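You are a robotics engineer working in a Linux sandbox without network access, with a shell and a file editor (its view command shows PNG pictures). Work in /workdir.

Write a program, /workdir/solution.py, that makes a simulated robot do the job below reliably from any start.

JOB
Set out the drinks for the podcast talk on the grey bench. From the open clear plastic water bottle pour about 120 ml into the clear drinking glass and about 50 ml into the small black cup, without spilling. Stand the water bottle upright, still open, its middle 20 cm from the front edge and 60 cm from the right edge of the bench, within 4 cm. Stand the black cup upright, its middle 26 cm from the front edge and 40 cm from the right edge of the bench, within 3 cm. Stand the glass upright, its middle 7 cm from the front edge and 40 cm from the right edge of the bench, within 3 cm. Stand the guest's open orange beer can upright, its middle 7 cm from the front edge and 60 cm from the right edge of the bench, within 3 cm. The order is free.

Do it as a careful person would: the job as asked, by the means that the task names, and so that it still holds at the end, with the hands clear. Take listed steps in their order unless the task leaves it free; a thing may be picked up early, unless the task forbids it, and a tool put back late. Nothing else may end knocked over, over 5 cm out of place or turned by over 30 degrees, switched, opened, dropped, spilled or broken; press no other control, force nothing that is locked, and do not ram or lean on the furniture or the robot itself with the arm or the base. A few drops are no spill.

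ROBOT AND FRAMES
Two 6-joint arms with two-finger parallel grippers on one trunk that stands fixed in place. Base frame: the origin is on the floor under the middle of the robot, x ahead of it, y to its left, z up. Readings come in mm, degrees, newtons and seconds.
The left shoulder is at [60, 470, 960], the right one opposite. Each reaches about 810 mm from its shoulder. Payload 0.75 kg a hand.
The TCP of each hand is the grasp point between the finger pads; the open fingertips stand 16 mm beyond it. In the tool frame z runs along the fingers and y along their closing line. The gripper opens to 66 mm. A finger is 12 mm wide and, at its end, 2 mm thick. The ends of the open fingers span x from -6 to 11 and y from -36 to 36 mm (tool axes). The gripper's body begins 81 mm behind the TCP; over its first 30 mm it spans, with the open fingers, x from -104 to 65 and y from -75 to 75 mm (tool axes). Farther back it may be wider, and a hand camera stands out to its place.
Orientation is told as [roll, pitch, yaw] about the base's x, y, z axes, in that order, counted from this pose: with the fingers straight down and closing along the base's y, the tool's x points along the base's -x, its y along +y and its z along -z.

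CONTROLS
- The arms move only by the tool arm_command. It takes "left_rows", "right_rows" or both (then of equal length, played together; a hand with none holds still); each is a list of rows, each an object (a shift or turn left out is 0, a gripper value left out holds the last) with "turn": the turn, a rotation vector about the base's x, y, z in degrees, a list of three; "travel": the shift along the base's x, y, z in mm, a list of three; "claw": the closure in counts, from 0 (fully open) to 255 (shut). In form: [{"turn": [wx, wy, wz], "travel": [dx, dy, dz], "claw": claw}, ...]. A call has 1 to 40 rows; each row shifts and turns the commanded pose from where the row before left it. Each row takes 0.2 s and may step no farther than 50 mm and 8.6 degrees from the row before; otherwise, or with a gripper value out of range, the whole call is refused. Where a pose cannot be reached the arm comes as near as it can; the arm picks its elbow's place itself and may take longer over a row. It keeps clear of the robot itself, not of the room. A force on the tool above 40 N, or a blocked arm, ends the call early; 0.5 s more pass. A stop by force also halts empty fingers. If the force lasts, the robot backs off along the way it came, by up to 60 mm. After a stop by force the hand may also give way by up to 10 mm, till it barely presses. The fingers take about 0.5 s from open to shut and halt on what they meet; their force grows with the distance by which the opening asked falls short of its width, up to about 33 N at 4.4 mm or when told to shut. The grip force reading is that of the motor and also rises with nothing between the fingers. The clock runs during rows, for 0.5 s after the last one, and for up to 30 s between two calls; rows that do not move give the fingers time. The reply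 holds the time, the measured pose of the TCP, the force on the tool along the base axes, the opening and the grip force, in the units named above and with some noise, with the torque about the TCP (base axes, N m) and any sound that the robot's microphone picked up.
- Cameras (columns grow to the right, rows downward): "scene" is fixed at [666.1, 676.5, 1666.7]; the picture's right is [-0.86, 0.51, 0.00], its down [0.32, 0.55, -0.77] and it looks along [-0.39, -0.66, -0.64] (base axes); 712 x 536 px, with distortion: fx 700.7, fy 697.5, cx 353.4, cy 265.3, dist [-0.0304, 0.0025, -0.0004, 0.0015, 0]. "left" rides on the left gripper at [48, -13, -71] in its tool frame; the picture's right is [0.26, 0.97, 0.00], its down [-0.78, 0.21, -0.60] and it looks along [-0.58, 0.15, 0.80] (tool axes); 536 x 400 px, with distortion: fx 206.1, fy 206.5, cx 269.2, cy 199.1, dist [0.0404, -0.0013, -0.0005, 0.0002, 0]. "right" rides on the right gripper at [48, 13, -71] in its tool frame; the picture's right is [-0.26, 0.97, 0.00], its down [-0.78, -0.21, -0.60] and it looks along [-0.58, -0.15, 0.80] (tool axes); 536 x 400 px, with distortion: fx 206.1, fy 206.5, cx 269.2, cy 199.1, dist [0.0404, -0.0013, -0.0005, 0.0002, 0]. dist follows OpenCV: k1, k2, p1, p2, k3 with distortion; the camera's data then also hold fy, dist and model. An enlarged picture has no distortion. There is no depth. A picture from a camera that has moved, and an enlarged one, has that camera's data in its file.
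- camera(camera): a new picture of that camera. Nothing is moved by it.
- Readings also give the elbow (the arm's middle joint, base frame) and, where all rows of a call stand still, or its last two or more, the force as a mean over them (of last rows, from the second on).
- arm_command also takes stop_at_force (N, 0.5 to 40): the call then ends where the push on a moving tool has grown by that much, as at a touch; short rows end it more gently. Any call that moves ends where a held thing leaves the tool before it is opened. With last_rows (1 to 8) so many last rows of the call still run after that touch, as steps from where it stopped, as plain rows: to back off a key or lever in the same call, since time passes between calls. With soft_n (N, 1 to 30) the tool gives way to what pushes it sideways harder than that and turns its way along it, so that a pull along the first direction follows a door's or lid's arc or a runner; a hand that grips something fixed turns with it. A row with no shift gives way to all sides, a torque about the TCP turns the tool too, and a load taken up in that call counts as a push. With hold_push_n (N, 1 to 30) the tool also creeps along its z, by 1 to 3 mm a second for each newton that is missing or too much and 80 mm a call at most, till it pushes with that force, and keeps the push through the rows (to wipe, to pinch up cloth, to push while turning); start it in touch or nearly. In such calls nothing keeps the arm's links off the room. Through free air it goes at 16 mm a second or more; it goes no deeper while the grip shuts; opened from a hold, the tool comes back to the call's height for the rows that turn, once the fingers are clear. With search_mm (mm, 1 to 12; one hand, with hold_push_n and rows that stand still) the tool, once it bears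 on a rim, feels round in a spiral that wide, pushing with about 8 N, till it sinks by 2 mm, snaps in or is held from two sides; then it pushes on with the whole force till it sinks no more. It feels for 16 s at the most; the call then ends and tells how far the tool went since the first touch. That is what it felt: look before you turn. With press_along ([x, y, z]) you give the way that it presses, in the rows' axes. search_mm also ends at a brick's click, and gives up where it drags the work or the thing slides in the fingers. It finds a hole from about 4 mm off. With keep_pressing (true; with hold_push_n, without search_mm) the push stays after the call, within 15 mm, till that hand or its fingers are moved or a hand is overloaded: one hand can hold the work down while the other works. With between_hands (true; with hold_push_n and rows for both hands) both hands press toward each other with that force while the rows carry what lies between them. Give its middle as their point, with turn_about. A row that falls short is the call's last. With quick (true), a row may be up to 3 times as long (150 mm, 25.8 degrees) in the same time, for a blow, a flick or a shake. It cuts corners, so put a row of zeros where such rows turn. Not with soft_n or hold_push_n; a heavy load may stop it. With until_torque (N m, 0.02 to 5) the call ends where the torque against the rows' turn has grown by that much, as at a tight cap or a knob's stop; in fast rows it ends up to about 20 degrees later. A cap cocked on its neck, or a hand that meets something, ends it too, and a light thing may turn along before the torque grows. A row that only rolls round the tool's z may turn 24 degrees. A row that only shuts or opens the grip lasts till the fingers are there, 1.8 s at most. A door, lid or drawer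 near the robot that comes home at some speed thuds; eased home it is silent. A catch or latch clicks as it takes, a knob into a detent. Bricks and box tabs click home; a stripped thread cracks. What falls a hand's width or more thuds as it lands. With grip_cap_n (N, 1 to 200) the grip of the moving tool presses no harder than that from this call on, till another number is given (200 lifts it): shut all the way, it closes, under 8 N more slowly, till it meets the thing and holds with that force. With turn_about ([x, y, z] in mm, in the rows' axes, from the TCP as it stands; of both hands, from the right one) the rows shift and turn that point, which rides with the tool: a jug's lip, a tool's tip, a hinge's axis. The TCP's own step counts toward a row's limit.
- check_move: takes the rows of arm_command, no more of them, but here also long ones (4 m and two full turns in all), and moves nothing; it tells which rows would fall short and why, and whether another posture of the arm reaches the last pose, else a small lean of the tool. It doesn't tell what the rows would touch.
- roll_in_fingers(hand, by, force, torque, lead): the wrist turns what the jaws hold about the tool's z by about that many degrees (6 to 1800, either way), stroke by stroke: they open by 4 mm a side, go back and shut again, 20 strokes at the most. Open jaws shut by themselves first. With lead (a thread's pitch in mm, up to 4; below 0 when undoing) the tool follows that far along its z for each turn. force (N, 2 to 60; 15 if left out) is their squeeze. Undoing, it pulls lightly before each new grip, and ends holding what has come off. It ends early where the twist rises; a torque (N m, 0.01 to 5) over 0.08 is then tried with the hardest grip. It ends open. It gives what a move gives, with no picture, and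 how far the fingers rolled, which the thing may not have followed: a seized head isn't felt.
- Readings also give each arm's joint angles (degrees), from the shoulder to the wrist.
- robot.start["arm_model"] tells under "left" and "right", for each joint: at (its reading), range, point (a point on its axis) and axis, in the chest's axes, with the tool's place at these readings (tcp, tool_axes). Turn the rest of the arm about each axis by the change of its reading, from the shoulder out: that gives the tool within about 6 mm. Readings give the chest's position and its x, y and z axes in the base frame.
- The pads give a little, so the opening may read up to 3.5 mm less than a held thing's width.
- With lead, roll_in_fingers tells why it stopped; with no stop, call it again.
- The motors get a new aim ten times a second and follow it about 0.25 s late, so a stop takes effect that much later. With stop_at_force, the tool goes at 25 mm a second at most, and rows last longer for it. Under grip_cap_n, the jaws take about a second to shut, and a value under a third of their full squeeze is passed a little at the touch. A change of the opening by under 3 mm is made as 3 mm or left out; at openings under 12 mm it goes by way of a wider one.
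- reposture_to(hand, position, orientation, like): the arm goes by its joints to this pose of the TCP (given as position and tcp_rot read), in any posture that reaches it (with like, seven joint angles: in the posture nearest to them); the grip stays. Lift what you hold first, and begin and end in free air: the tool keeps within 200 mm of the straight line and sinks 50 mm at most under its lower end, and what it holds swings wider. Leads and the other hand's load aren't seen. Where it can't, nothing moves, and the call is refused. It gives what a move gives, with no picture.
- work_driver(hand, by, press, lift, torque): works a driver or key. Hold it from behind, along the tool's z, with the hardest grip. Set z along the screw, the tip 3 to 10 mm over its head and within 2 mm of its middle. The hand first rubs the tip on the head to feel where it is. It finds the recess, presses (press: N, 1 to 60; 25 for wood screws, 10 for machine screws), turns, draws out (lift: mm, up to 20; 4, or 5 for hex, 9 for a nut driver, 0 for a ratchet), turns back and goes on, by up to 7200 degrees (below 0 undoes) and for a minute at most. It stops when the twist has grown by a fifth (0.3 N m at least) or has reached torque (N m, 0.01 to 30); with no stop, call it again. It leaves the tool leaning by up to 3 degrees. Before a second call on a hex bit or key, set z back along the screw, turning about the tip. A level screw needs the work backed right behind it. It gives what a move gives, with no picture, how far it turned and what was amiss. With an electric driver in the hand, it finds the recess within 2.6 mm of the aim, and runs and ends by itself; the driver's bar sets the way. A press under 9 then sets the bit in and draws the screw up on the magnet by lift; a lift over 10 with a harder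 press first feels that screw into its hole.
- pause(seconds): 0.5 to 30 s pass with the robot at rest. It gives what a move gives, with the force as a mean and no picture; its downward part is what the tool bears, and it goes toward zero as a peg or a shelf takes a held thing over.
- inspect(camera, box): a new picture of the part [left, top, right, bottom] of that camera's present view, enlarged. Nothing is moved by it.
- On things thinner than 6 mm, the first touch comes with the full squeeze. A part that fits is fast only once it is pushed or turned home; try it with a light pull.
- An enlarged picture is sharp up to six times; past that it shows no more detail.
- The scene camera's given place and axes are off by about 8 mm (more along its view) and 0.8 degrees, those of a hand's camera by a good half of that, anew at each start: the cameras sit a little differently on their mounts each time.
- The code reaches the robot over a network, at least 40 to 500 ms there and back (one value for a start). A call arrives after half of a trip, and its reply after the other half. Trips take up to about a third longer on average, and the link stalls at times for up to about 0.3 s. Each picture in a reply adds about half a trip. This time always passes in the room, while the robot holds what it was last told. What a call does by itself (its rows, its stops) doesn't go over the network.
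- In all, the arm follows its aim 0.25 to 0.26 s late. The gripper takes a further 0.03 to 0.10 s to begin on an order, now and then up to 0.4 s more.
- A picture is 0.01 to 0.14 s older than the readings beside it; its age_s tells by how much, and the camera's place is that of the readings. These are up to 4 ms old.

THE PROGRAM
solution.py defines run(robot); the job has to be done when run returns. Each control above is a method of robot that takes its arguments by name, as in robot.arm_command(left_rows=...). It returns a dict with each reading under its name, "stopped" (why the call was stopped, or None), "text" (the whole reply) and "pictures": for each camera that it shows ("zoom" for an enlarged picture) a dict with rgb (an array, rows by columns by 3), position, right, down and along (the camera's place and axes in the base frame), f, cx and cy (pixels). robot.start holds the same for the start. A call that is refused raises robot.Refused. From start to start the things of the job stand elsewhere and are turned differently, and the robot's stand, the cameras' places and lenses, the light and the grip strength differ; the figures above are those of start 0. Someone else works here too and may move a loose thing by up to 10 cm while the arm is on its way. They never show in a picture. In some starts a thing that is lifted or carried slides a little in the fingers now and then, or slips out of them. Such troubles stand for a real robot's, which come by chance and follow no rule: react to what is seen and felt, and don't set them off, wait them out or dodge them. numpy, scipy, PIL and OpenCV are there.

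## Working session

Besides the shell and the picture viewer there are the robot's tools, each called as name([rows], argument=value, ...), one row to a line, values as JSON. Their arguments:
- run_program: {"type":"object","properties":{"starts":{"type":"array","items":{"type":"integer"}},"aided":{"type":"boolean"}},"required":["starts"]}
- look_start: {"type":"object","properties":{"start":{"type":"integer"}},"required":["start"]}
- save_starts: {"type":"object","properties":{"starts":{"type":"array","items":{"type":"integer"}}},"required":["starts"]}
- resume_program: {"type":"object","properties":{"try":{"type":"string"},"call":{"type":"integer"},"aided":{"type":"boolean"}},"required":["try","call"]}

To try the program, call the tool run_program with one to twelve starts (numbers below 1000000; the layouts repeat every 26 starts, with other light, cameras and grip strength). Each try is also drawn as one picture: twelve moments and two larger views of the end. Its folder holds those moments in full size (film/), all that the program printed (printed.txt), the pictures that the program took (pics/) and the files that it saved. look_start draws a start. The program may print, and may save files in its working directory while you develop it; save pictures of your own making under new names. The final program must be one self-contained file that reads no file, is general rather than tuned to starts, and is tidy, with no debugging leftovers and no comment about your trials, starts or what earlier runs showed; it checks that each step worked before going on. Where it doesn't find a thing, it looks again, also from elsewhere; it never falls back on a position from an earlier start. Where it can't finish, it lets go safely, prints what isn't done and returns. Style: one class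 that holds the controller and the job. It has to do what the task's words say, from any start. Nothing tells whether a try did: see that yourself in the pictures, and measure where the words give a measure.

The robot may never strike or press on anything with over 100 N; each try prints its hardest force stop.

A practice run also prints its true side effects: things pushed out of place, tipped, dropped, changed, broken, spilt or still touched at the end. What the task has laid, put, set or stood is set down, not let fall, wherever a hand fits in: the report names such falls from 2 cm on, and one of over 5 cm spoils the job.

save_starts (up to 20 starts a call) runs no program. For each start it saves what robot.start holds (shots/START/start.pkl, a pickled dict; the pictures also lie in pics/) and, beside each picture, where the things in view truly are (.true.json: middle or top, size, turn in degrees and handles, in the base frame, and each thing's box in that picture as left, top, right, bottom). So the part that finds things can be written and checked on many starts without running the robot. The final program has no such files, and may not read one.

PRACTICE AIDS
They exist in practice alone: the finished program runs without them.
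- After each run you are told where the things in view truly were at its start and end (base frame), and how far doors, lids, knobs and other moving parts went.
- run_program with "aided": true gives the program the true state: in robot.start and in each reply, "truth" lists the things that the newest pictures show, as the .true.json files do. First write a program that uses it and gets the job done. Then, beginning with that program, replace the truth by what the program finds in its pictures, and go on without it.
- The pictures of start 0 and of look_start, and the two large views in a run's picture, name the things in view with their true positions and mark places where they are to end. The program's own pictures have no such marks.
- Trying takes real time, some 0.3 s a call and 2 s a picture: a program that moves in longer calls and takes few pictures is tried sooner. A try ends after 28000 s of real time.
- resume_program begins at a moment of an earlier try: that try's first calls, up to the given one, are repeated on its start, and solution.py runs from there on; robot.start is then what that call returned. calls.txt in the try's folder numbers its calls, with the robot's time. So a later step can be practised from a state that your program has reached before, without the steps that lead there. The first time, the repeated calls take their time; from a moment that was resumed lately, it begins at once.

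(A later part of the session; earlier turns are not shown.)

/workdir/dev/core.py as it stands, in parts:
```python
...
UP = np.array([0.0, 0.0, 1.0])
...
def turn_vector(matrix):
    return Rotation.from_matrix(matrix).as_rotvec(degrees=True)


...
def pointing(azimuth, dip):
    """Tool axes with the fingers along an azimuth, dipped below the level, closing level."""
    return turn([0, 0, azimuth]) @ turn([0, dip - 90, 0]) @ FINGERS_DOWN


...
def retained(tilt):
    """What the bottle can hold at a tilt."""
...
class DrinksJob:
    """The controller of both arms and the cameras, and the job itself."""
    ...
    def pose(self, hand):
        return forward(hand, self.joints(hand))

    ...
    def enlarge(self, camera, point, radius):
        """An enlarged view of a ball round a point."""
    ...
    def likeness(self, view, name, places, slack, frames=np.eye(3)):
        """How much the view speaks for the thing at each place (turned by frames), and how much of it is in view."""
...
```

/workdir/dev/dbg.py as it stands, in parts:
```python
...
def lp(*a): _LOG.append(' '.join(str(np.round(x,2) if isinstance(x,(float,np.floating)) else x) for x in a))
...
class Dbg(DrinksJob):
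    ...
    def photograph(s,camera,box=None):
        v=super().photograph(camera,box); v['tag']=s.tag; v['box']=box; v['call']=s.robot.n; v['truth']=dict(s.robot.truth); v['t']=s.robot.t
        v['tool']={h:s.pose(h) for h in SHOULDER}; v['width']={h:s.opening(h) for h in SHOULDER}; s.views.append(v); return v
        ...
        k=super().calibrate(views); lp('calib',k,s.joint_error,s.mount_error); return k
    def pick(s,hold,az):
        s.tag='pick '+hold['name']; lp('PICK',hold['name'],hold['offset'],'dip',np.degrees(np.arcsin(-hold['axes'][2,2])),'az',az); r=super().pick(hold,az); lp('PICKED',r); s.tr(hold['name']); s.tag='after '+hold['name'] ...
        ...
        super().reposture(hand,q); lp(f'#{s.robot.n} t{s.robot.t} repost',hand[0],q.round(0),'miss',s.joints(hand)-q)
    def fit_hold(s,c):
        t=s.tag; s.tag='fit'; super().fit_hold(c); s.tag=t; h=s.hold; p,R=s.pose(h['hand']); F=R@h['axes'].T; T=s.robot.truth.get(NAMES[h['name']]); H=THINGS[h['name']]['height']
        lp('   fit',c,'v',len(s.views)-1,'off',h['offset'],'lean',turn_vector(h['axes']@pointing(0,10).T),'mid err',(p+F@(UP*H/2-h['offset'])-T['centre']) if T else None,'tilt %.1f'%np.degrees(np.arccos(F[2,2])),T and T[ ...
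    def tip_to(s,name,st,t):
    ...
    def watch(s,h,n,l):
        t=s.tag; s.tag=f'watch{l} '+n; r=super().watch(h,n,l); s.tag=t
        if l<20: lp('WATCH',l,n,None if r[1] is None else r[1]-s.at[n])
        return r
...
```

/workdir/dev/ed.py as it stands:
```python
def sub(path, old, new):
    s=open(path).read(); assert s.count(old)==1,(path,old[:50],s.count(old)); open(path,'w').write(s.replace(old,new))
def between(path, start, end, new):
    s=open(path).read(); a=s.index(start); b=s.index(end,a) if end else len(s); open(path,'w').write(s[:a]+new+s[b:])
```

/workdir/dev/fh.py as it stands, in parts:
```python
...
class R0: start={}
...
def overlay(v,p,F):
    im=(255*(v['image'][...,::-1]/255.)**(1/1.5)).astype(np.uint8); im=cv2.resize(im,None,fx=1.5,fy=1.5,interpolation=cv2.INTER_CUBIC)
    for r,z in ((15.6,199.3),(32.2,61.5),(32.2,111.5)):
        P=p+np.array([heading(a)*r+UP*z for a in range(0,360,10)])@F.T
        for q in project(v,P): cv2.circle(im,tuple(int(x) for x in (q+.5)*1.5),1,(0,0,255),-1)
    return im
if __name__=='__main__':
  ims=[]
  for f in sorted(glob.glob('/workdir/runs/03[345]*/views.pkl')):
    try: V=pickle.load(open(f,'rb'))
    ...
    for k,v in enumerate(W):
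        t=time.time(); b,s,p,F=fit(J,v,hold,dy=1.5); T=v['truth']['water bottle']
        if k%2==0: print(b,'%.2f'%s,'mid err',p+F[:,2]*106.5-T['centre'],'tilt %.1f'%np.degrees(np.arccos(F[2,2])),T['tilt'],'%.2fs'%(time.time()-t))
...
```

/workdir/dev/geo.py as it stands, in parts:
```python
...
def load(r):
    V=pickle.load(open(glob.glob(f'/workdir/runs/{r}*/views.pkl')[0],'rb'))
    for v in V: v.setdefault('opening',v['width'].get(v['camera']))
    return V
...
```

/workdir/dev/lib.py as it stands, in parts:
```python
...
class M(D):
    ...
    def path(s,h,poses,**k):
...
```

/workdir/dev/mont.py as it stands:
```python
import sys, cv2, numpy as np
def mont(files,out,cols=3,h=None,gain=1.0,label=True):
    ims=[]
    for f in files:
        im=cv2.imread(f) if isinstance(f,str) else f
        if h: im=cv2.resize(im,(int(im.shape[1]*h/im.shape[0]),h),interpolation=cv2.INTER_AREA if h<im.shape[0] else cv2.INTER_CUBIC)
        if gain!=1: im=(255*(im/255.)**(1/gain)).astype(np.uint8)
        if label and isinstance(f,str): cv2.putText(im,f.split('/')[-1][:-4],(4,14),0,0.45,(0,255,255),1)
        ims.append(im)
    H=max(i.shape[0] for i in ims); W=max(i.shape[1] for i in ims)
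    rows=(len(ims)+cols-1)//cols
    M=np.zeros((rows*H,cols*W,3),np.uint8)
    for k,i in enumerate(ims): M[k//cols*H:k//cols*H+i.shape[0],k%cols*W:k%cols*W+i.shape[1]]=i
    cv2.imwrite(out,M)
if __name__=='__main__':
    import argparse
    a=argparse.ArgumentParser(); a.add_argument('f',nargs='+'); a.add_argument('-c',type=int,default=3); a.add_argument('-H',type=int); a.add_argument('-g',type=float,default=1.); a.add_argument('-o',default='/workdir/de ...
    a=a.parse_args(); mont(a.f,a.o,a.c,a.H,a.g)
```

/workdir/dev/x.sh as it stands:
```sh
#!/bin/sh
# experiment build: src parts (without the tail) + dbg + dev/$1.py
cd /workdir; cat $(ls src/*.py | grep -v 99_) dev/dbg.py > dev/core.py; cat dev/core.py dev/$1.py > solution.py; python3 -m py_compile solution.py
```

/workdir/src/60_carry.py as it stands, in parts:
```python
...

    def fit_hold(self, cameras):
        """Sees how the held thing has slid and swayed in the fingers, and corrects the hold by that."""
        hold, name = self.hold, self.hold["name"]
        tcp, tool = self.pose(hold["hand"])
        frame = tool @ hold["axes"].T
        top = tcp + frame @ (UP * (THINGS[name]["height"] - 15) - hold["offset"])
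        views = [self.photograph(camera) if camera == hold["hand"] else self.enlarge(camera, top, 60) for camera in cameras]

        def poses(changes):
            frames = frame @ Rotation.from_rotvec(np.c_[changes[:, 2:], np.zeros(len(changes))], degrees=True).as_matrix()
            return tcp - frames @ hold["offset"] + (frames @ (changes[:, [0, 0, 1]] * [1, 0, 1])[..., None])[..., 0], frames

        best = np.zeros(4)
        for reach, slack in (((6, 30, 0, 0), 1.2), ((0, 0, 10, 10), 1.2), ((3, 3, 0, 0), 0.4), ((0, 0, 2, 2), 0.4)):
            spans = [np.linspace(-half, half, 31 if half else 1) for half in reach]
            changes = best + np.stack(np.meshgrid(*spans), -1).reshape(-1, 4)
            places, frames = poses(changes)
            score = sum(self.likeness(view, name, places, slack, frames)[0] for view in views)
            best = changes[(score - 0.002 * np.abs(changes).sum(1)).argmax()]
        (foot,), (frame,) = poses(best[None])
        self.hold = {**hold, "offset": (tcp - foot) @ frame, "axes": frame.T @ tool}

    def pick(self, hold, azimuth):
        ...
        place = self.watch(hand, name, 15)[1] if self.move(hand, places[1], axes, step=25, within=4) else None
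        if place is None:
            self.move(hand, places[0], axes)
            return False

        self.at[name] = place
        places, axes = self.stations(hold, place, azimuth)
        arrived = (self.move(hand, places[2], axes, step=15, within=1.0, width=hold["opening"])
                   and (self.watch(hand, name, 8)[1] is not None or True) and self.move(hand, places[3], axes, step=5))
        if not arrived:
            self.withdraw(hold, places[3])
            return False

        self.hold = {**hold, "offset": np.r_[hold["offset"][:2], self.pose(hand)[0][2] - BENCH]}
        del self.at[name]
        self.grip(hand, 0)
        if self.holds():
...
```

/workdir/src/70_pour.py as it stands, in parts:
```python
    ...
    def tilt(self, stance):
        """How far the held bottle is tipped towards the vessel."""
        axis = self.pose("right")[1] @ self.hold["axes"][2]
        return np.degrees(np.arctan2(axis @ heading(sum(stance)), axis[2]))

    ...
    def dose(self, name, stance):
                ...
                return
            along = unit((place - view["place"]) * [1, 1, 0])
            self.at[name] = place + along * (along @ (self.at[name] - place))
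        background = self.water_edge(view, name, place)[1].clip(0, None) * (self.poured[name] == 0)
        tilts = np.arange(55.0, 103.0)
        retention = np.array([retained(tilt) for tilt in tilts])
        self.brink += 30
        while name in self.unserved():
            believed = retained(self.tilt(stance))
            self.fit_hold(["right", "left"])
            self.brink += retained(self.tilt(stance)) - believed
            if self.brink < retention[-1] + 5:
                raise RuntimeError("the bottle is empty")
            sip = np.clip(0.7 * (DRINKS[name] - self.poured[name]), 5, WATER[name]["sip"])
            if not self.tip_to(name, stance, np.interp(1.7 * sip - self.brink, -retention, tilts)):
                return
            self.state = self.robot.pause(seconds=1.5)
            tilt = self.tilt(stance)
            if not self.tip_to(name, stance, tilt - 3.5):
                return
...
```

View /workdir/dev/m.png

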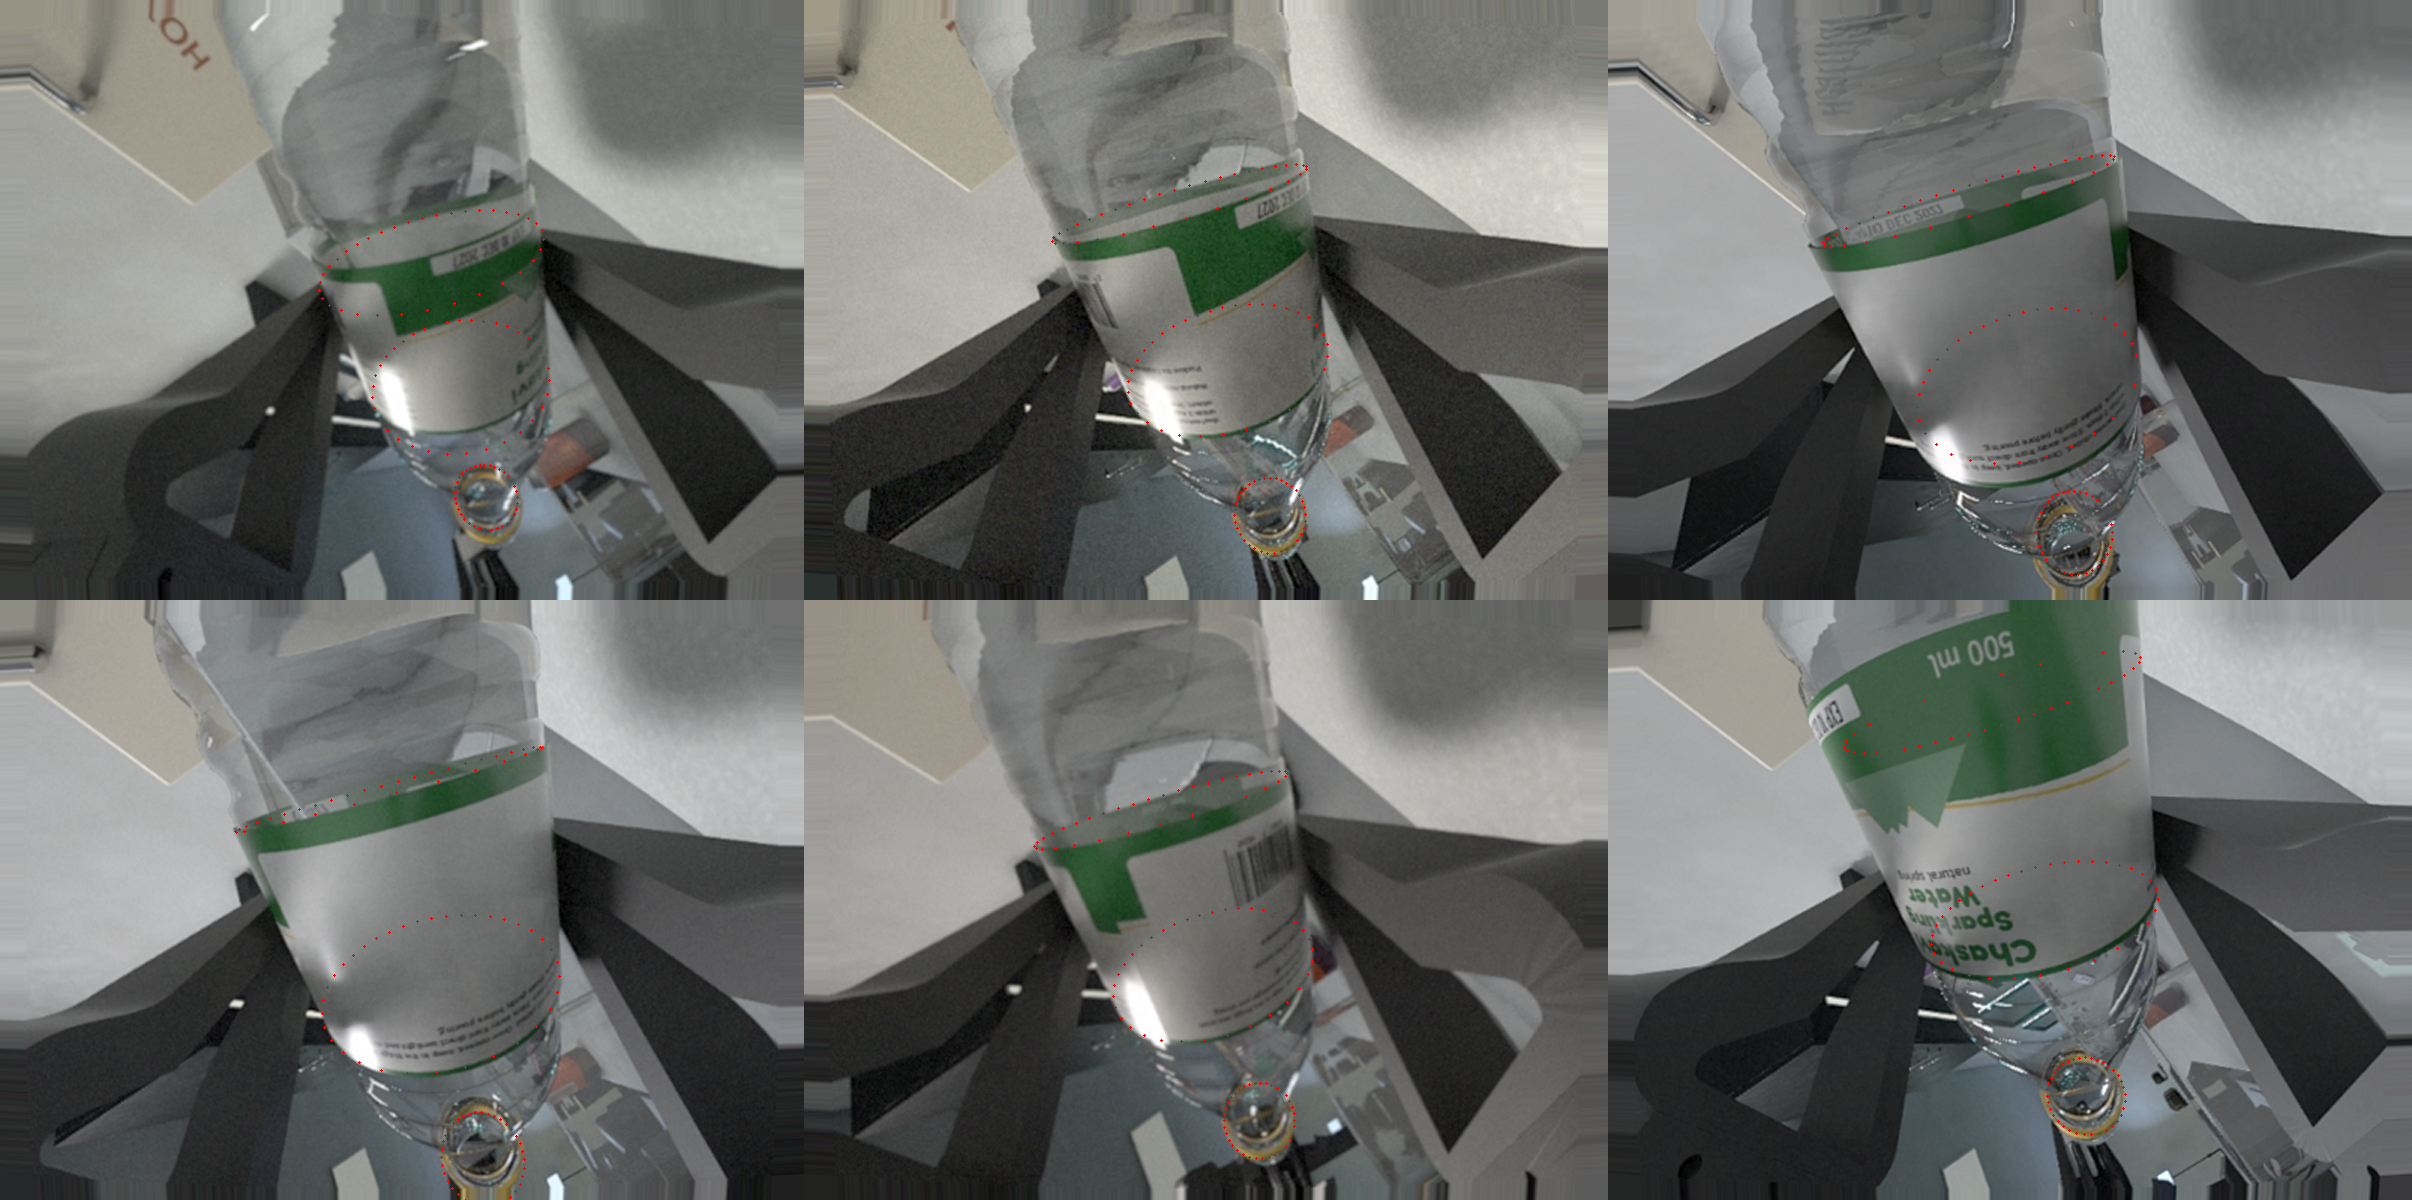

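```bash
cd /workdir; cat > dev/fh2.py <<'E'
import sys; sys.path.insert(0,'/workdir/dev')
exec(open('/workdir/dev/fh.py').read().split("if __name__")[0])
def fit(J,views,hold,mode):
    tcp,tool=views[0]['tool']['right']; frame=tool@hold['axes'].T
    def poses(c):
        frames=frame@Rotation.from_rotvec(c[:,2:3]*[0,1,0],degrees=True).as_matrix()
        return tcp-(frames@(hold['offset']+c[:,[0,3,1]])[...,None])[...,0],frames
    rng=np.random.default_rng(0)
    c=rng.uniform(-1,1,(8000,4))*[14,28,9,1]+[-4,4,0,0]
    for spread,slack in ((0,2.5),(1,1.5),(.5,0.8),(.25,0.4)):
        if spread: c=np.repeat(c,30,0)+rng.normal(size=(3000,4))*spread*np.array([1,1,1,.5])
        p,f=poses(c); s=sum(J.likeness(v,'bottle',p,slack,f)[0] for v in views); k=np.argsort(-s)[:100]; c=c[k]; s=s[k]
    best=c[0]
    p,f=poses(best[None]); return best,s[0],p[0],f[0]
ims=[]
for f in sorted(glob.glob('/workdir/runs/03[345]*/views.pkl')):
    try: V=pickle.load(open(f,'rb'))
    except Exception: continue
    c=pickle.load(open(f.replace('views','cal'),'rb')); J=DrinksJob(R0()); J.joint_error,J.mount_error=c['je'],c['me']
    W=[(v,V[i+1]) for i,v in enumerate(V) if v['tag']=='fit' and v['camera']=='right']; print(f)
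    hold={'offset':np.array([3,0,90.]),'axes':pointing(0,10)}
    for k,(v,l) in enumerate(W):
        if k%2: continue
        T=v['truth']['water bottle']; out=[]
        for views in ([v],[v,l]):
            t=time.time(); b,s,p,F=fit(J,views,hold,0); out+=[b,'%.2f'%s,p+F[:,2]*106.5-T['centre'],'|']
            if k==2 and len(views)==1: ims.append(overlay(v,p,F))
        print(*out,'%.2fs'%(time.time()-t))
mont(ims[:6],'/workdir/dev/m.png',3)
E
python3 dev/fh2.py
```

```text
/workdir/runs/033_start50/views.pkl
[-11.7  -8.   -0.8   0.1] 0.46 [-2.2  2.3  4.1] | [-15.2 -10.   -3.    1.3] 0.72 [-1.   5.4  5.9] | 0.45s
[-12.8  -8.2  -1.3   0.6] 0.57 [-2.5  4.   3.1] | [-13.3  -8.4  -1.5   0.7] 1.09 [-2.3  4.5  3.1] | 0.43s
[-12.8  -7.9  -1.5   0.6] 0.54 [-1.7  4.   2.8] | [-12.9  -7.9  -1.2   0.7] 1.07 [-1.5  4.   2.9] | 0.44s
[-13.4  -8.1  -1.7   0.3] 0.55 [-2.1  4.3  2.3] | [-14.5 -18.3   0.7  -1.3] 1.12 [-6.1 13.6  1.7] | 0.42s
[-12.7  -8.   -1.2   0.6] 0.59 [-2.7  3.6  2.1] | [-14.5 -18.5   0.7  -1.1] 1.15 [-6.5 13.5  0.8] | 0.44s
[-13.3  -8.2  -1.1   0.6] 0.54 [0.2 3.4 3.5] | [-19.9  -9.8  -4.   -1.4] 0.61 [4.4 6.6 0.5] | 0.42s
/workdir/runs/033_start56/views.pkl
[-10.   -4.4  -0.5   0.7] 0.52 [6.  2.3 2.4] | [ -5.8 -10.2  -0.2  -1.6] 0.72 [-0.9  4.3  4.3] | 0.42s
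[-10.1  -5.   -1.1   1.1] 0.58 [5.  2.8 2.3] | [-4.7 -3.3  0.1  0.4] 0.82 [ 1.9 -1.4  2.2] | 0.42s
[-10.3  -5.3  -1.1   1.1] 0.53 [5.6 4.  2.1] | [-4.8  0.9 -0.3  1.2] 0.80 [ 4.8 -4.2  2.3] | 0.42s
[-9.8 -5.2 -1.1  1.4] 0.52 [5.  3.2 1.7] | [-4.   3.2 -0.3  1.5] 0.87 [ 5.3 -6.9  1.8] | 0.43s
[-9.4 -4.8 -1.   1.2] 0.52 [4.4 3.4 2.2] | [-4.5 -2.9  0.9  0.6] 0.85 [ 2.  -0.6  2.4] | 0.43s
[-10.4  -5.1  -1.3   1. ] 0.57 [6.9 3.1 1.5] | [-9.9 -4.9 -1.2  1. ] 0.57 [6.5 2.9 1.6] | 0.43s
[-9.7 -5.1 -1.3  0.9] 0.58 [7.  2.6 1.8] | [-13.3  -7.9  -6.2  -0.4] 0.57 [7.8 6.4 0.5] | 0.44s
/workdir/runs/033_start67/views.pkl
[-1.5 -5.1 -4.2  1.6] 0.38 [-5.7 -0.1  3. ] | [ -5.4 -11.1   0.3   2.2] 0.84 [-3.1  7.4  5.3] | 0.43s
[-12.2  -7.2  -7.9   2.5] 0.37 [0.  6.9 1.2] | [-5.  -4.1 -1.2  2.7] 0.59 [-1.7  1.2  1.3] | 0.51s
[-0.8 -5.  -4.4  1.7] 0.39 [-6.6 -0.7  1. ] | [-6.5 -4.7 -2.   1.3] 0.65 [-1.1  2.4 -1.2] | 0.43s
[-0.5 -3.9 -1.9  2.2] 0.40 [-5.7 -0.8  1.4] | [-3.6 -3.7 -1.2 -0.3] 0.80 [-3.5  0.7 -1.9] | 0.44s
[-6.3 -4.5 -1.8  1.4] 0.38 [-0.8  2.2 -0.6] | [-6.8 -4.8 -2.3  1.8] 0.95 [-0.4  2.5 -0.2] | 0.42s
[-1.2 -5.2 -4.4  2.2] 0.38 [-6.   0.3  0.6] | [-3.8 -3.7 -0.7  1.7] 0.76 [-2.3  0.3 -1.5] | 0.42s
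[-2.5 -5.6 -4.8  0. ] 0.39 [-5.5  1.5 -2.1] | [-3.  -3.3 -0.3  1.7] 0.71 [-2.3  0.1 -1.4] | 0.43s
/workdir/runs/034_start26/views.pkl
[-1.2  0.3 -2.5  0.6] 0.46 [-1.8  0.2 -0.7] | [-1.2  0.3 -2.4  1.1] 0.94 [-1.6  0.1 -0.3] | 0.43s
[-1.7 -0.9 -4.3  0.9] 0.42 [-2.7  1.1 -0.8] | [  0.4 -10.4  -0.9   1.7] 0.94 [-8.4  8.   3.1] | 0.42s
[-7.7 -0.5 -3.1 -1. ] 0.39 [ 1.6  4.9 -3.5] | [ 0.5  2.4 -2.   2.3] 0.93 [-1.8 -2.1  1.1] | 0.42s
[-2.2 -0.7 -4.1  0.8] 0.43 [-2.3  1.9 -1. ] | [ 0.2  2.  -2.2  1.8] 1.01 [-2.1 -1.3  0.1] | 0.45s
[-1.8 -0.8 -3.9  0.8] 0.39 [-2.3  1.3 -1.3] | [-0.2 -0.2 -2.4  2. ] 1.06 [-2.6  0.4  0. ] | 0.42s
[-8.  -1.3 -4.3 -0.7] 0.41 [ 4.   3.3 -5.4] | [-2.8 -1.3 -5.   0.6] 0.72 [-0.8  2.6 -2.7] | 0.41s
[-6.4  1.9 -3.  -0.9] 0.39 [ 3.4  0.4 -1.8] | [-8.4 -6.8 -8.3 -0.7] 0.59 [ 2.7  9.5 -1.2] | 0.41s
/workdir/runs/034_start28/views.pkl
[-9.4 -6.5 -0.9  0.2] 0.50 [3.6 3.8 1.7] | [-8.9 -6.4 -0.8  0.3] 0.95 [3.3 3.4 1.9] | 0.48s
[-8.4 -6.2 -1.4  0.4] 0.50 [3.3 2.9 1.9] | [-7.2 -5.1 -0.2  2.1] 0.93 [4.1 1.4 3.2] | 0.42s
[-8.1 -6.  -1.4  0.1] 0.55 [2.6 3.  1.8] | [-8.  -5.8 -1.2  0.6] 0.93 [2.8 2.8 2.3] | 0.42s
[-8.7 -6.2 -1.4  0.1] 0.56 [3.  3.5 1.6] | [-7.3 -5.4 -0.6  0.8] 1.09 [2.9 2.2 2.3] | 0.42s
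[-8.4 -6.3 -1.5 -0.1] 0.56 [2.8 3.3 1.3] | [-7.2 -5.5 -0.8  0.6] 1.12 [2.9 2.2 2.1] | 0.42s
[-12.2  -5.7  -1.8  -0.3] 0.44 [5.  4.2 1.2] | [-10.7  -4.7  -0.4  -1. ] 0.83 [4.2 2.7 0.7] | 0.42s
[-11.9  -5.7  -1.1  -0.4] 0.45 [4.3 4.2 1. ] | [-10.7  -5.2  -0.5  -1.1] 0.79 [3.3 3.3 0.6] | 0.43s
/workdir/runs/034_start29/views.pkl
[-1.5 14.9 -1.4  0.7] 0.55 [-1.4 -0.4  2.1] | [-2.9 14.2 -0.2  1.2] 0.87 [-0.4  0.9  2.5] | 0.42s
[-1.6 15.1 -1.7  2. ] 0.53 [-1.3  0.4  2.2] | [-3.3 13.   0.2  2.2] 0.88 [-1.1  3.1  2.6] | 0.46s
[-2.1 14.6 -1.5  1.8] 0.50 [-1.2  0.8  2.4] | [-2.4 10.9  0.   2. ] 0.92 [-2.8  4.1  3.2] | 0.45s
[-2.8 14.7 -1.6  0.5] 0.55 [-1.4  1.2  1.6] | [-2.4 15.5 -1.3  0.7] 1.04 [-1.2  0.3  1.8] | 0.46s
[-1.8 14.7 -1.8  1.7] 0.56 [-1.5  0.6  2.1] | [-1.7 14.6 -1.6  1.8] 1.06 [-1.6  0.6  2.2] | 0.47s
[-0.6 12.  -4.2  1.8] 0.44 [-0.4  3.6  1. ] | [ 1.2 13.2 -3.4  2.3] 0.79 [-1.3  1.8  1.7] | 0.46s
[ 1.6 14.2 -4.   2. ] 0.49 [-1.7  0.9  1.6] | [ 0.9 14.6 -3.5  1.7] 0.80 [-0.9  0.9  1. ] | 0.49s
/workdir/runs/035_start29/views.pkl
[ 2.1 14.7 -4.1  1.2] 0.56 [-2.3 -0.7  2. ] | [ 1.7 14.8 -4.3  1.4] 0.88 [-1.8 -0.6  2.1] | 0.48s
```

View /workdir/dev/m.png

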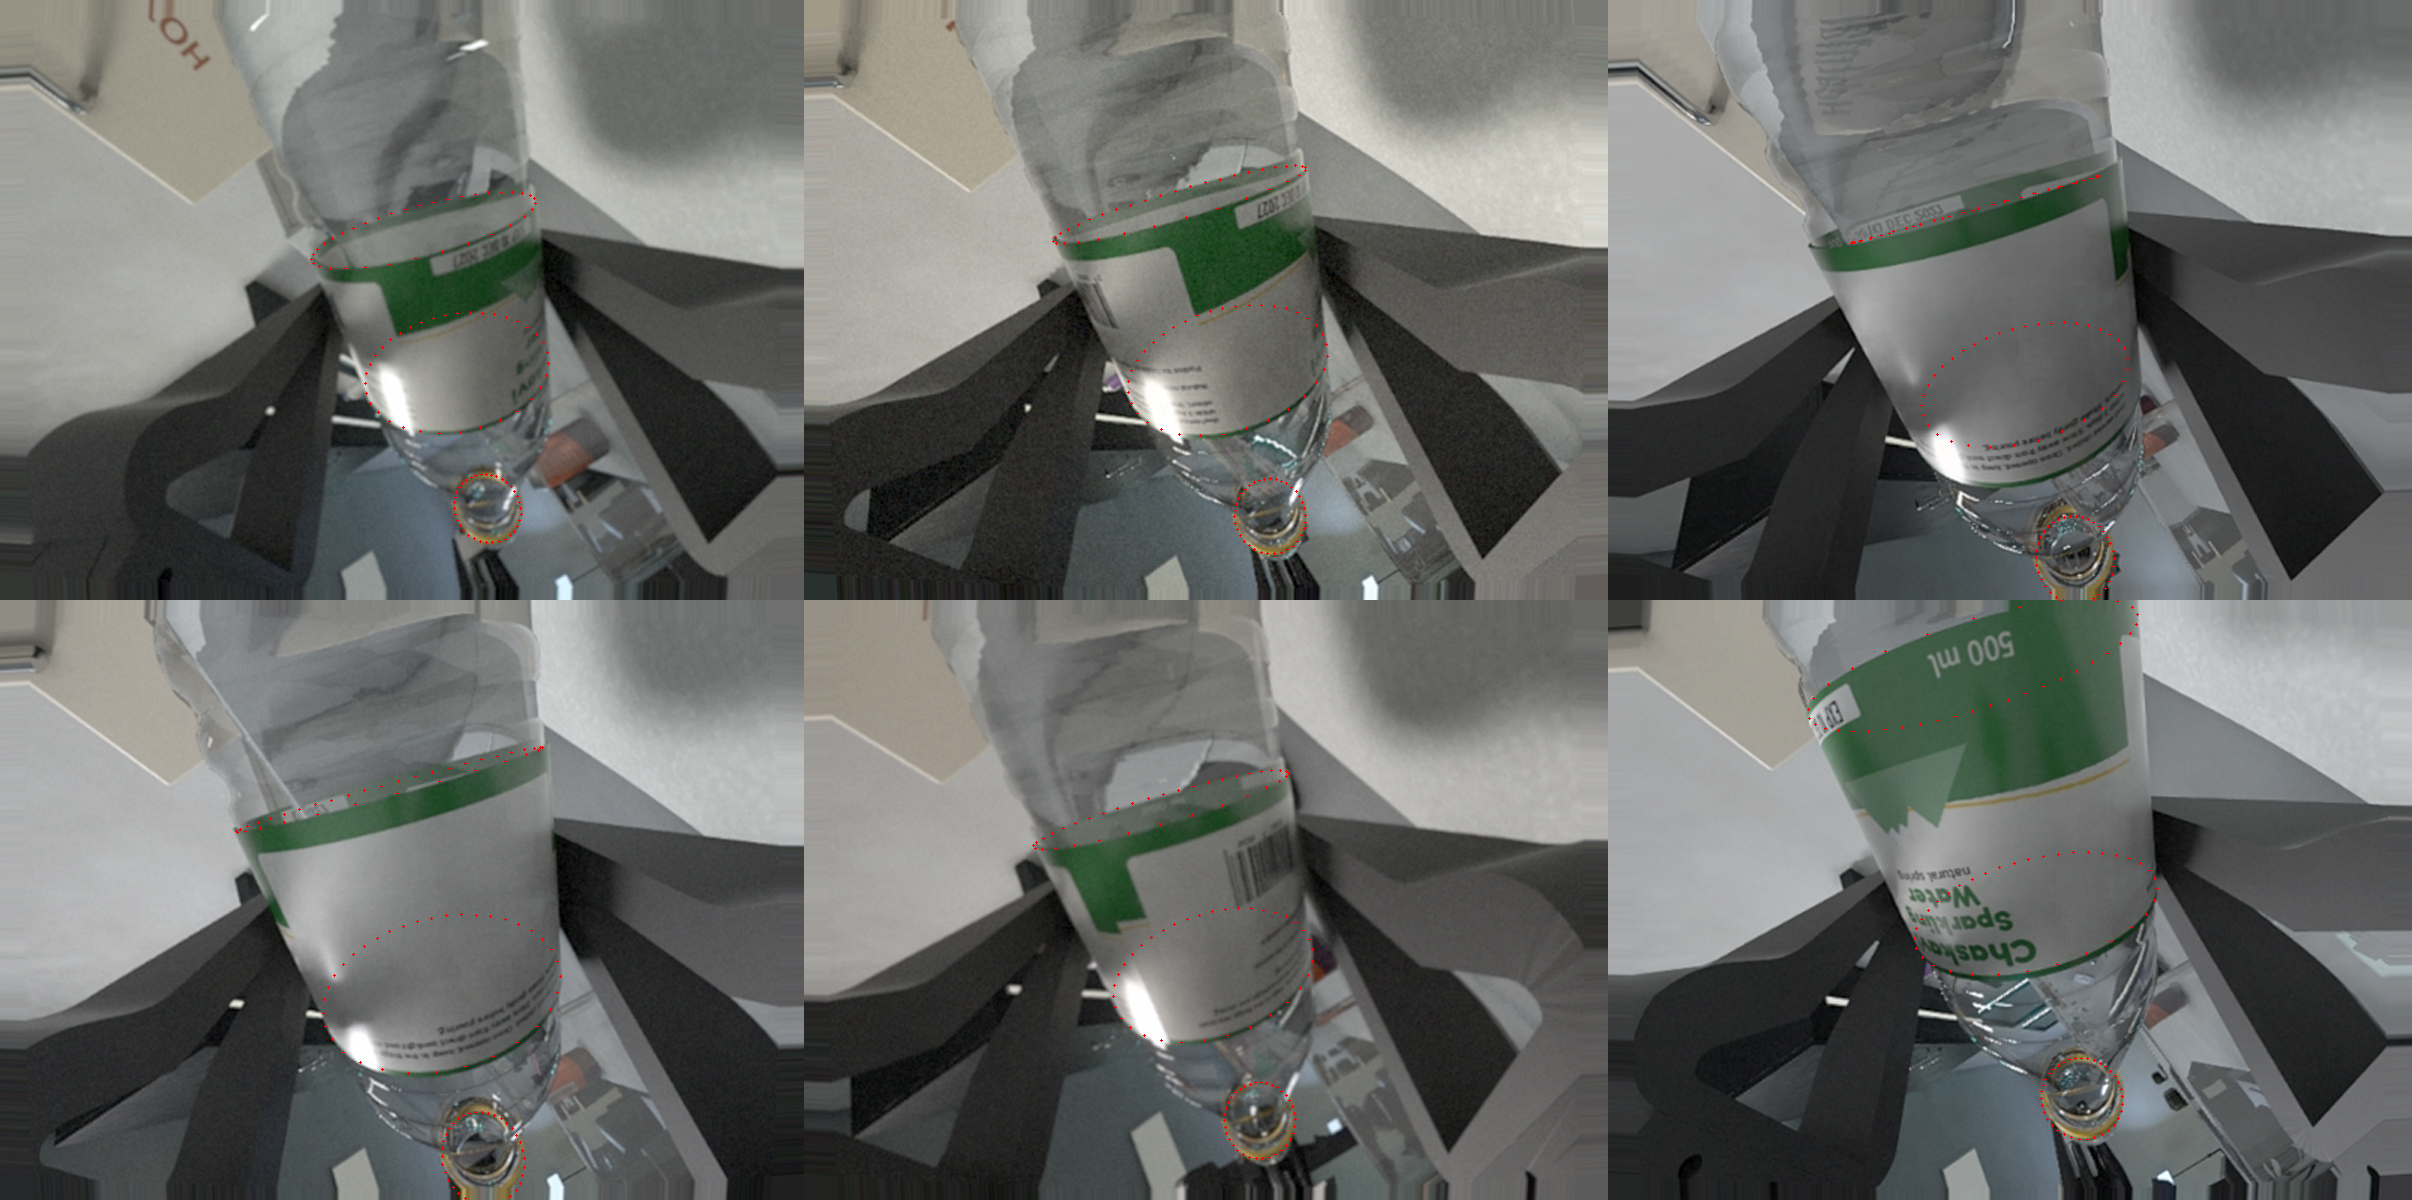

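```bash
cd /workdir; cp -r src /tmp/src_bak3; python3 - <<'E'
import sys; sys.path.insert(0,'dev')
from ed import *
between('src/60_carry.py','    def fit_hold(self, cameras):','    def pick(', '''    def fit_hold(self):
        """Sees how the bottle has slid and swayed in the right hand, and corrects the hold by that.

        The hand's own camera tells the slide. The left one faces the neck and tells its sway.
        """
        hold, chance = self.hold, np.random.default_rng(0)
        tcp, tool = self.pose("right")
        frame = tool @ hold["axes"].T
        own, facing = self.photograph("right"), self.enlarge("left", tcp + frame @ (UP * 200 - hold["offset"]), 60)

        def poses(changes):
            frames = frame @ Rotation.from_rotvec(changes[:, 3:], degrees=True).as_matrix()
            return tcp - (frames @ (hold["offset"] + changes[:, :3])[..., None])[..., 0], frames

        best = np.zeros(6)
        for view, reach, free in ((own, [18, 1, 28, 0, 9, 0], [1, 0.5, 1, 0, 1, 0]), (facing, [0, 0, 0, 5, 7, 0], [0, 0, 0, 0.5, 0.5, 0])):
            changes = best + chance.uniform(-1, 1, (8000, 6)) * reach
            for slack in (2.5, 1.5, 0.8, 0.4):
                places, frames = poses(changes)
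                score = self.likeness(view, "bottle", places, slack, frames)[0] - 0.001 * np.abs(changes - best).sum(1)
                leaders = changes[np.argsort(-score)[:100]]
                changes = np.repeat(leaders, 30, 0) + chance.normal(0, 0.4 * slack, (3000, 6)) * free
            best = leaders[0]
        (foot,), (frame,) = poses(best[None] * [1, 1, 1, 0, 1, 0])
        self.hold = {**hold, "offset": (tcp - foot) @ frame, "axes": frame.T @ tool}

''')
sub('src/60_carry.py','and (self.watch(hand, name, 8)[1] is not None or True) and','and self.watch(hand, name, 11)[1] is not None and')
sub('src/70_pour.py','''            believed = retained(self.tilt(stance))
            self.fit_hold(["right", "left"])
            self.brink += retained(self.tilt(stance)) - believed
''','''            self.fit_hold()
''')
sub('dev/dbg.py','def fit_hold(s,c):','def fit_hold(s):')
sub('dev/dbg.py','super().fit_hold(c)','super().fit_hold()')
sub('dev/dbg.py',"lp('   fit',c,","lp('   fit',")
E
cat > dev/fh3.py <<'E'
import sys; sys.path.insert(0,'/workdir/dev')
exec(open('/workdir/dev/fh.py').read().split("if __name__")[0])
ims=[]
for f in sorted(glob.glob('/workdir/runs/%s*/views.pkl'%sys.argv[1])):
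    try: V=pickle.load(open(f,'rb'))
    except Exception: continue
    c=pickle.load(open(f.replace('views','cal'),'rb')); J=DrinksJob(R0()); J.joint_error,J.mount_error=c['je'],c['me']
    W=[(v,V[i+1]) for i,v in enumerate(V) if v['tag']=='fit' and v['camera']=='right']; print(f)
    J.hold={'offset':np.array([3,0,90.]),'axes':pointing(0,10)}
    for k,(v,l) in enumerate(W):
        T=v['truth']['water bottle']; J.pose=lambda h:v['tool'][h]; J.photograph=lambda c:v; J.enlarge=lambda *a:l
        t=time.time(); J.fit_hold(); h=J.hold; p,R=v['tool']['right']; F=R@h['axes'].T; foot=p-F@h['offset']
        print(h['offset'],turn_vector(h['axes']@pointing(0,10).T),'neck x %.1f'%((foot+F[:,2]*212-p)@(R@pointing(0,10).T)[:,0]),foot+F[:,2]*106.5-T['centre'],'%.1f'%np.degrees(np.arccos(F[2,2])),T['tilt'],'%.2fs'%(time.time()-t))
        if k in (0,len(W)-3,len(W)-1): ims.append(cv2.resize(overlay(l,foot,F),(402,300),interpolation=cv2.INTER_AREA))
mont(ims[:18],'/workdir/dev/m.png',6)
E
sh dev/x.sh e18; python3 dev/fh3.py '03[34]'
```

```text
/workdir/runs/033_start50/views.pkl
[-9.   0.1 81.9] [ 0.  -1.2  0. ] neck x 11.8 [-1.3  2.9  3.7] 59.9 60 0.55s
[-9.7  0.4 81.9] [ 0.  -0.9  0. ] neck x 11.7 [-2.1  3.8  3.8] 63.6 64 0.55s
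[-10.1   0.7  81.8] [ 0.  -0.7  0. ] neck x 11.7 [-1.5  4.5  2.8] 72.4 72 0.53s
[-9.6  0.5 82. ] [ 0. -1.  0.] neck x 12.0 [-1.7  4.2  2.8] 75.7 76 0.60s
[-9.9  0.7 81.9] [ 0.  -0.4  0. ] neck x 10.8 [-0.8  4.3  2.6] 78.3 78 0.52s
[-10.2   0.7  81.8] [ 0.  -0.7  0. ] neck x 11.9 [-1.4  4.4  2.4] 80.9 81 0.58s
[-10.4   0.3  81.9] [ 0.  -0.6  0. ] neck x 11.7 [-1.1  4.5  2. ] 81.9 82 0.53s
[-9.4  0.4 82.2] [ 0.  -1.3  0. ] neck x 12.3 [-1.7  4.   2.2] 83.1 83 0.50s
[-9.7  0.6 81.9] [ 0. -1.  0.] neck x 11.9 [-1.8  3.9  1.9] 84.3 84 0.51s
[-9.9  0.3 81.9] [0.  0.1 0. ] neck x 9.6 [0.7 2.9 4.5] 59.0 59 0.50s
[-10.    0.4  81.9] [0.  0.4 0. ] neck x 9.1 [0.1 3.2 3.4] 83.9 84 0.53s
[-9.6  0.5 82.1] [0.  0.4 0. ] neck x 8.6 [-0.3  3.1  2.5] 84.9 85 0.53s
/workdir/runs/033_start56/views.pkl
[-6.8  0.4 85.7] [-0.   3.1 -0. ] neck x 0.0 [5.  1.6 2.5] 59.0 60 0.55s
[-7.6  1.9 84.3] [-0.   3.3 -0. ] neck x 0.2 [5.1 2.8 3.5] 62.6 63 0.53s
[-6.6  1.1 85.3] [-0.   2.6  0. ] neck x 0.9 [4.3 2.2 2.5] 70.6 71 0.55s
[-6.6  1.1 85.1] [-0.   2.9 -0. ] neck x 0.2 [4.2 2.5 2.2] 74.0 75 0.53s
[-7.   1.  84.9] [-0.  3. -0.] neck x 0.4 [4.8 3.4 2.3] 77.8 78 0.53s
[-7.2  1.5 85. ] [-0.   3.2 -0. ] neck x 0.1 [4.5 3.5 1.8] 78.0 79 0.52s
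[-6.8  1.4 84.9] [-0.   2.7 -0. ] neck x 0.9 [4.5 2.9 1.9] 79.9 81 0.54s
[-6.   0.9 85. ] [-0.   2.4 -0. ] neck x 0.6 [4.1 2.6 1.7] 80.6 81 0.55s
[-6.2  1.2 85.3] [-0.   2.6 -0. ] neck x 0.3 [3.8 3.  2.4] 80.0 81 0.57s
[-7.1  1.2 85.1] [-0.  1. -0.] neck x 4.9 [6.7 1.7 3.1] 60.6 61 0.54s
[-7.4  0.9 84.9] [-0.   4.4 -0. ] neck x -2.5 [5.8 3.4 1.8] 80.2 81 0.56s
[-6.9  1.2 84.9] [-0.   4.3  0. ] neck x -2.7 [5.8 2.9 2.1] 81.7 83 0.54s
[-6.6  0.8 85. ] [-0.   4.1 -0. ] neck x -2.5 [5.8 2.7 2. ] 82.4 83 0.56s
/workdir/runs/033_start67/views.pkl
[ 1.7  1.6 85. ] [ 0.  -1.7  0. ] neck x 2.0 [-4.1  1.   2.6] 59.8 59 0.55s
[ 3.5  0.5 83.9] [ 0.  -2.3 -0. ] neck x 1.7 [-6.2  0.6  1.8] 64.3 63 0.54s
[ 1.7  1.9 84.7] [ 0.  -1.5 -0. ] neck x 1.6 [-4.7  0.9  1.5] 73.6 72 0.56s
[ 2.8  2.2 86. ] [ 0. -2. -0.] neck x 1.7 [-5.2 -0.1  1.9] 77.7 76 0.56s
[ 1.5  2.  85. ] [ 0.  -1.1 -0. ] neck x 0.9 [-4.3  0.7  0.6] 80.8 80 0.55s
[ 2.7  2.  86.8] [ 0.  -1.5 -0. ] neck x 0.5 [-5.  -0.6  1.1] 83.1 82 0.57s
[ 2.9  2.  86.5] [ 0.  -1.7 -0. ] neck x 0.8 [-4.9 -0.6  1. ] 84.1 83 0.56s
[ 3.5  2.2 87.4] [ 0.  -2.5 -0. ] neck x 2.0 [-4.9 -1.6  1.1] 85.4 84 0.56s
[-3.6  1.7 85.4] [ 0.   2.2 -0. ] neck x -1.2 [-0.6  2.4 -0.4] 63.6 63 0.53s
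[ 1.6  2.  84.7] [ 0.   0.6 -0. ] neck x -3.0 [-4.8  1.  -0.8] 83.3 83 0.56s
[ 1.2  2.1 84.6] [ 0.  1. -0.] neck x -3.4 [-4.5  1.2 -0.2] 84.4 84 0.54s
[-0.1  0.1 86.4] [ 0.   1.1 -0. ] neck x -2.3 [-3.2  0.5 -2.3] 86.0 85 0.58s
[ 0.5  0.1 84.4] [ 0.   1.2 -0. ] neck x -3.1 [-4.3  2.  -2.5] 87.3 87 0.57s
/workdir/runs/034_start26/views.pkl
[ 1.9  0.6 90.4] [-0.   2.8  0. ] neck x -7.7 [-1.9  0.  -0.8] 59.3 59 0.57s
[ 1.6  0.9 89.7] [-0.  3.  0.] neck x -7.9 [-2.1 -0.6 -0.9] 63.3 64 0.57s
[ 1.6  1.  89.1] [-0.   2.4  0. ] neck x -6.8 [-2.5  1.4 -0.7] 72.1 72 0.53s
[ 0.8  0.9 89.1] [0.  2.9 0. ] neck x -7.1 [-2.1  2.1 -1.3] 75.8 76 0.55s
[ 1.3  0.5 91.7] [0.  2.7 0. ] neck x -7.1 [-1.3 -0.4 -1. ] 79.3 79 0.54s
[ 1.2  0.8 89.1] [0.  3.3 0. ] neck x -8.2 [-1.6  2.  -1.6] 81.5 82 0.53s
[ 0.7  0.9 89.2] [0.  2.9 0. ] neck x -6.9 [-2.1  2.2 -1. ] 83.1 83 0.54s
[-8.5  2.  88.2] [0.  7.8 0. ] neck x -8.4 [ 4.1  8.3 -1.4] 82.7 84 0.54s
[-8.5  2.1 88.2] [0.  7.8 0. ] neck x -8.5 [ 3.7  7.5 -2.1] 84.0 86 0.52s
[ 0.4  1.1 89.2] [0.  4.2 0. ] neck x -9.4 [-0.2  1.6 -1.2] 60.5 61 0.50s
[-5.3 -0.6 88.5] [0.  7.9 0. ] neck x -11.7 [ 3.2  3.7 -5. ] 83.1 85 0.53s
[ 2.1  0.2 91.7] [0.  3.9 0. ] neck x -10.2 [-1.7 -1.  -2.8] 85.7 86 0.53s
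[-3.6 -0.6 91.8] [0.  6.1 0. ] neck x -9.1 [ 2.9  0.7 -1.4] 87.0 88 0.54s
[ 1.4  0.3 91.3] [0. 4. 0.] neck x -9.9 [-1.   0.1 -3.6] 87.5 88 0.53s
/workdir/runs/034_start28/views.pkl
[-6.4  0.2 83.6] [0.  1.2 0. ] neck x 3.6 [3.5 3.6 1.8] 59.5 59 0.51s
[-4.2  2.7 83.6] [0.  0.8 0. ] neck x 2.4 [1.9 2.1 0.5] 63.2 63 0.50s
[-6.8  1.1 83.1] [0.  1.6 0. ] neck x 3.4 [4.1 4.3 2.4] 71.3 71 0.51s
[-5.  -0.2 83.7] [0.  0.7 0. ] neck x 3.4 [2.9 3.6 1.6] 76.8 76 0.50s
[-4.9  0.  84.1] [0.  0.6 0. ] neck x 3.4 [2.7 3.  1.7] 78.7 78 0.51s
[-5.4 -0.4 84.1] [0.  0.4 0. ] neck x 4.4 [2.9 3.5 1.7] 80.5 80 0.50s
[-5.5  0.2 83.8] [0.  0.5 0. ] neck x 4.3 [3.2 3.5 1.6] 82.1 82 0.52s
[-5.2  0.2 84. ] [0.  0.4 0. ] neck x 4.4 [2.5 3.7 1.4] 82.9 83 0.50s
[-5.1  0.1 83.8] [0.  0.5 0. ] neck x 4.1 [3.1 3.3 1.4] 82.8 82 0.52s
[-9.   0.1 84.5] [ 0.   6.9 -0. ] neck x -6.2 [2.8 3.4 3.7] 58.7 60 0.51s
[-9.1 -0.3 84.4] [0.  2.1 0. ] neck x 4.4 [4.8 4.  1.2] 82.6 83 0.49s
[-9.3  0.5 84.2] [0.  2.3 0. ] neck x 4.1 [5.  4.2 1.2] 84.1 85 0.49s
[-8.9 -0.4 84.2] [0.  2.1 0. ] neck x 4.2 [3.9 4.3 1.1] 84.9 85 0.48s
/workdir/runs/034_start29/views.pkl
[  1.7   0.7 105. ] [ 0.  -0.7  0. ] neck x -0.4 [-1.5 -0.4  2.1] 59.7 60 0.49s
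[  1.9   1.9 105. ] [ 0.  -0.6  0. ] neck x -0.8 [-1.5 -0.7  2.6] 62.8 63 0.50s
[  1.2   2.  105.3] [ 0.  -0.8  0. ] neck x 0.2 [-1.1  0.4  2. ] 72.7 73 0.51s
[  1.6   1.4 105. ] [ 0.  -0.3  0. ] neck x -1.0 [-1.9 -0.1  2.4] 75.8 76 0.51s
[  0.9   1.9 104.4] [ 0.   0.2 -0. ] neck x -1.3 [-1.2  1.   2.5] 78.7 79 0.50s
[  1.    1.8 104.8] [ 0.  -0.4 -0. ] neck x -0.2 [-2.   1.3  1.9] 80.3 80 0.49s
[-5.8  1.9 99.4] [ 0.   2.8 -0. ] neck x 0.3 [0.4 9.  2.4] 80.8 81 0.51s
[  1.    1.4 104.8] [ 0.  -0.1 -0. ] neck x -0.8 [-1.5  0.7  2.2] 81.4 81 0.50s
[  1.2   1.6 104.6] [ 0.   0.1 -0. ] neck x -1.4 [-1.5  0.7  2. ] 81.7 82 0.49s
[  4.4   1.2 105.4] [0. 4. 0.] neck x -11.8 [-1.5 -0.1  2.3] 59.6 60 0.49s
[  4.7   2.4 104.2] [0.  3.6 0. ] neck x -11.5 [-1.3  0.6  1.8] 82.7 83 0.49s
[-1.8  3.5 98.2] [0. 8. 0.] neck x -14.0 [1.4 8.6 2.1] 83.6 85 0.50s
[ -1.3   3.6 100.1] [0.  7.5 0. ] neck x -13.4 [1.9 7.  2.2] 83.1 84 0.51s
```

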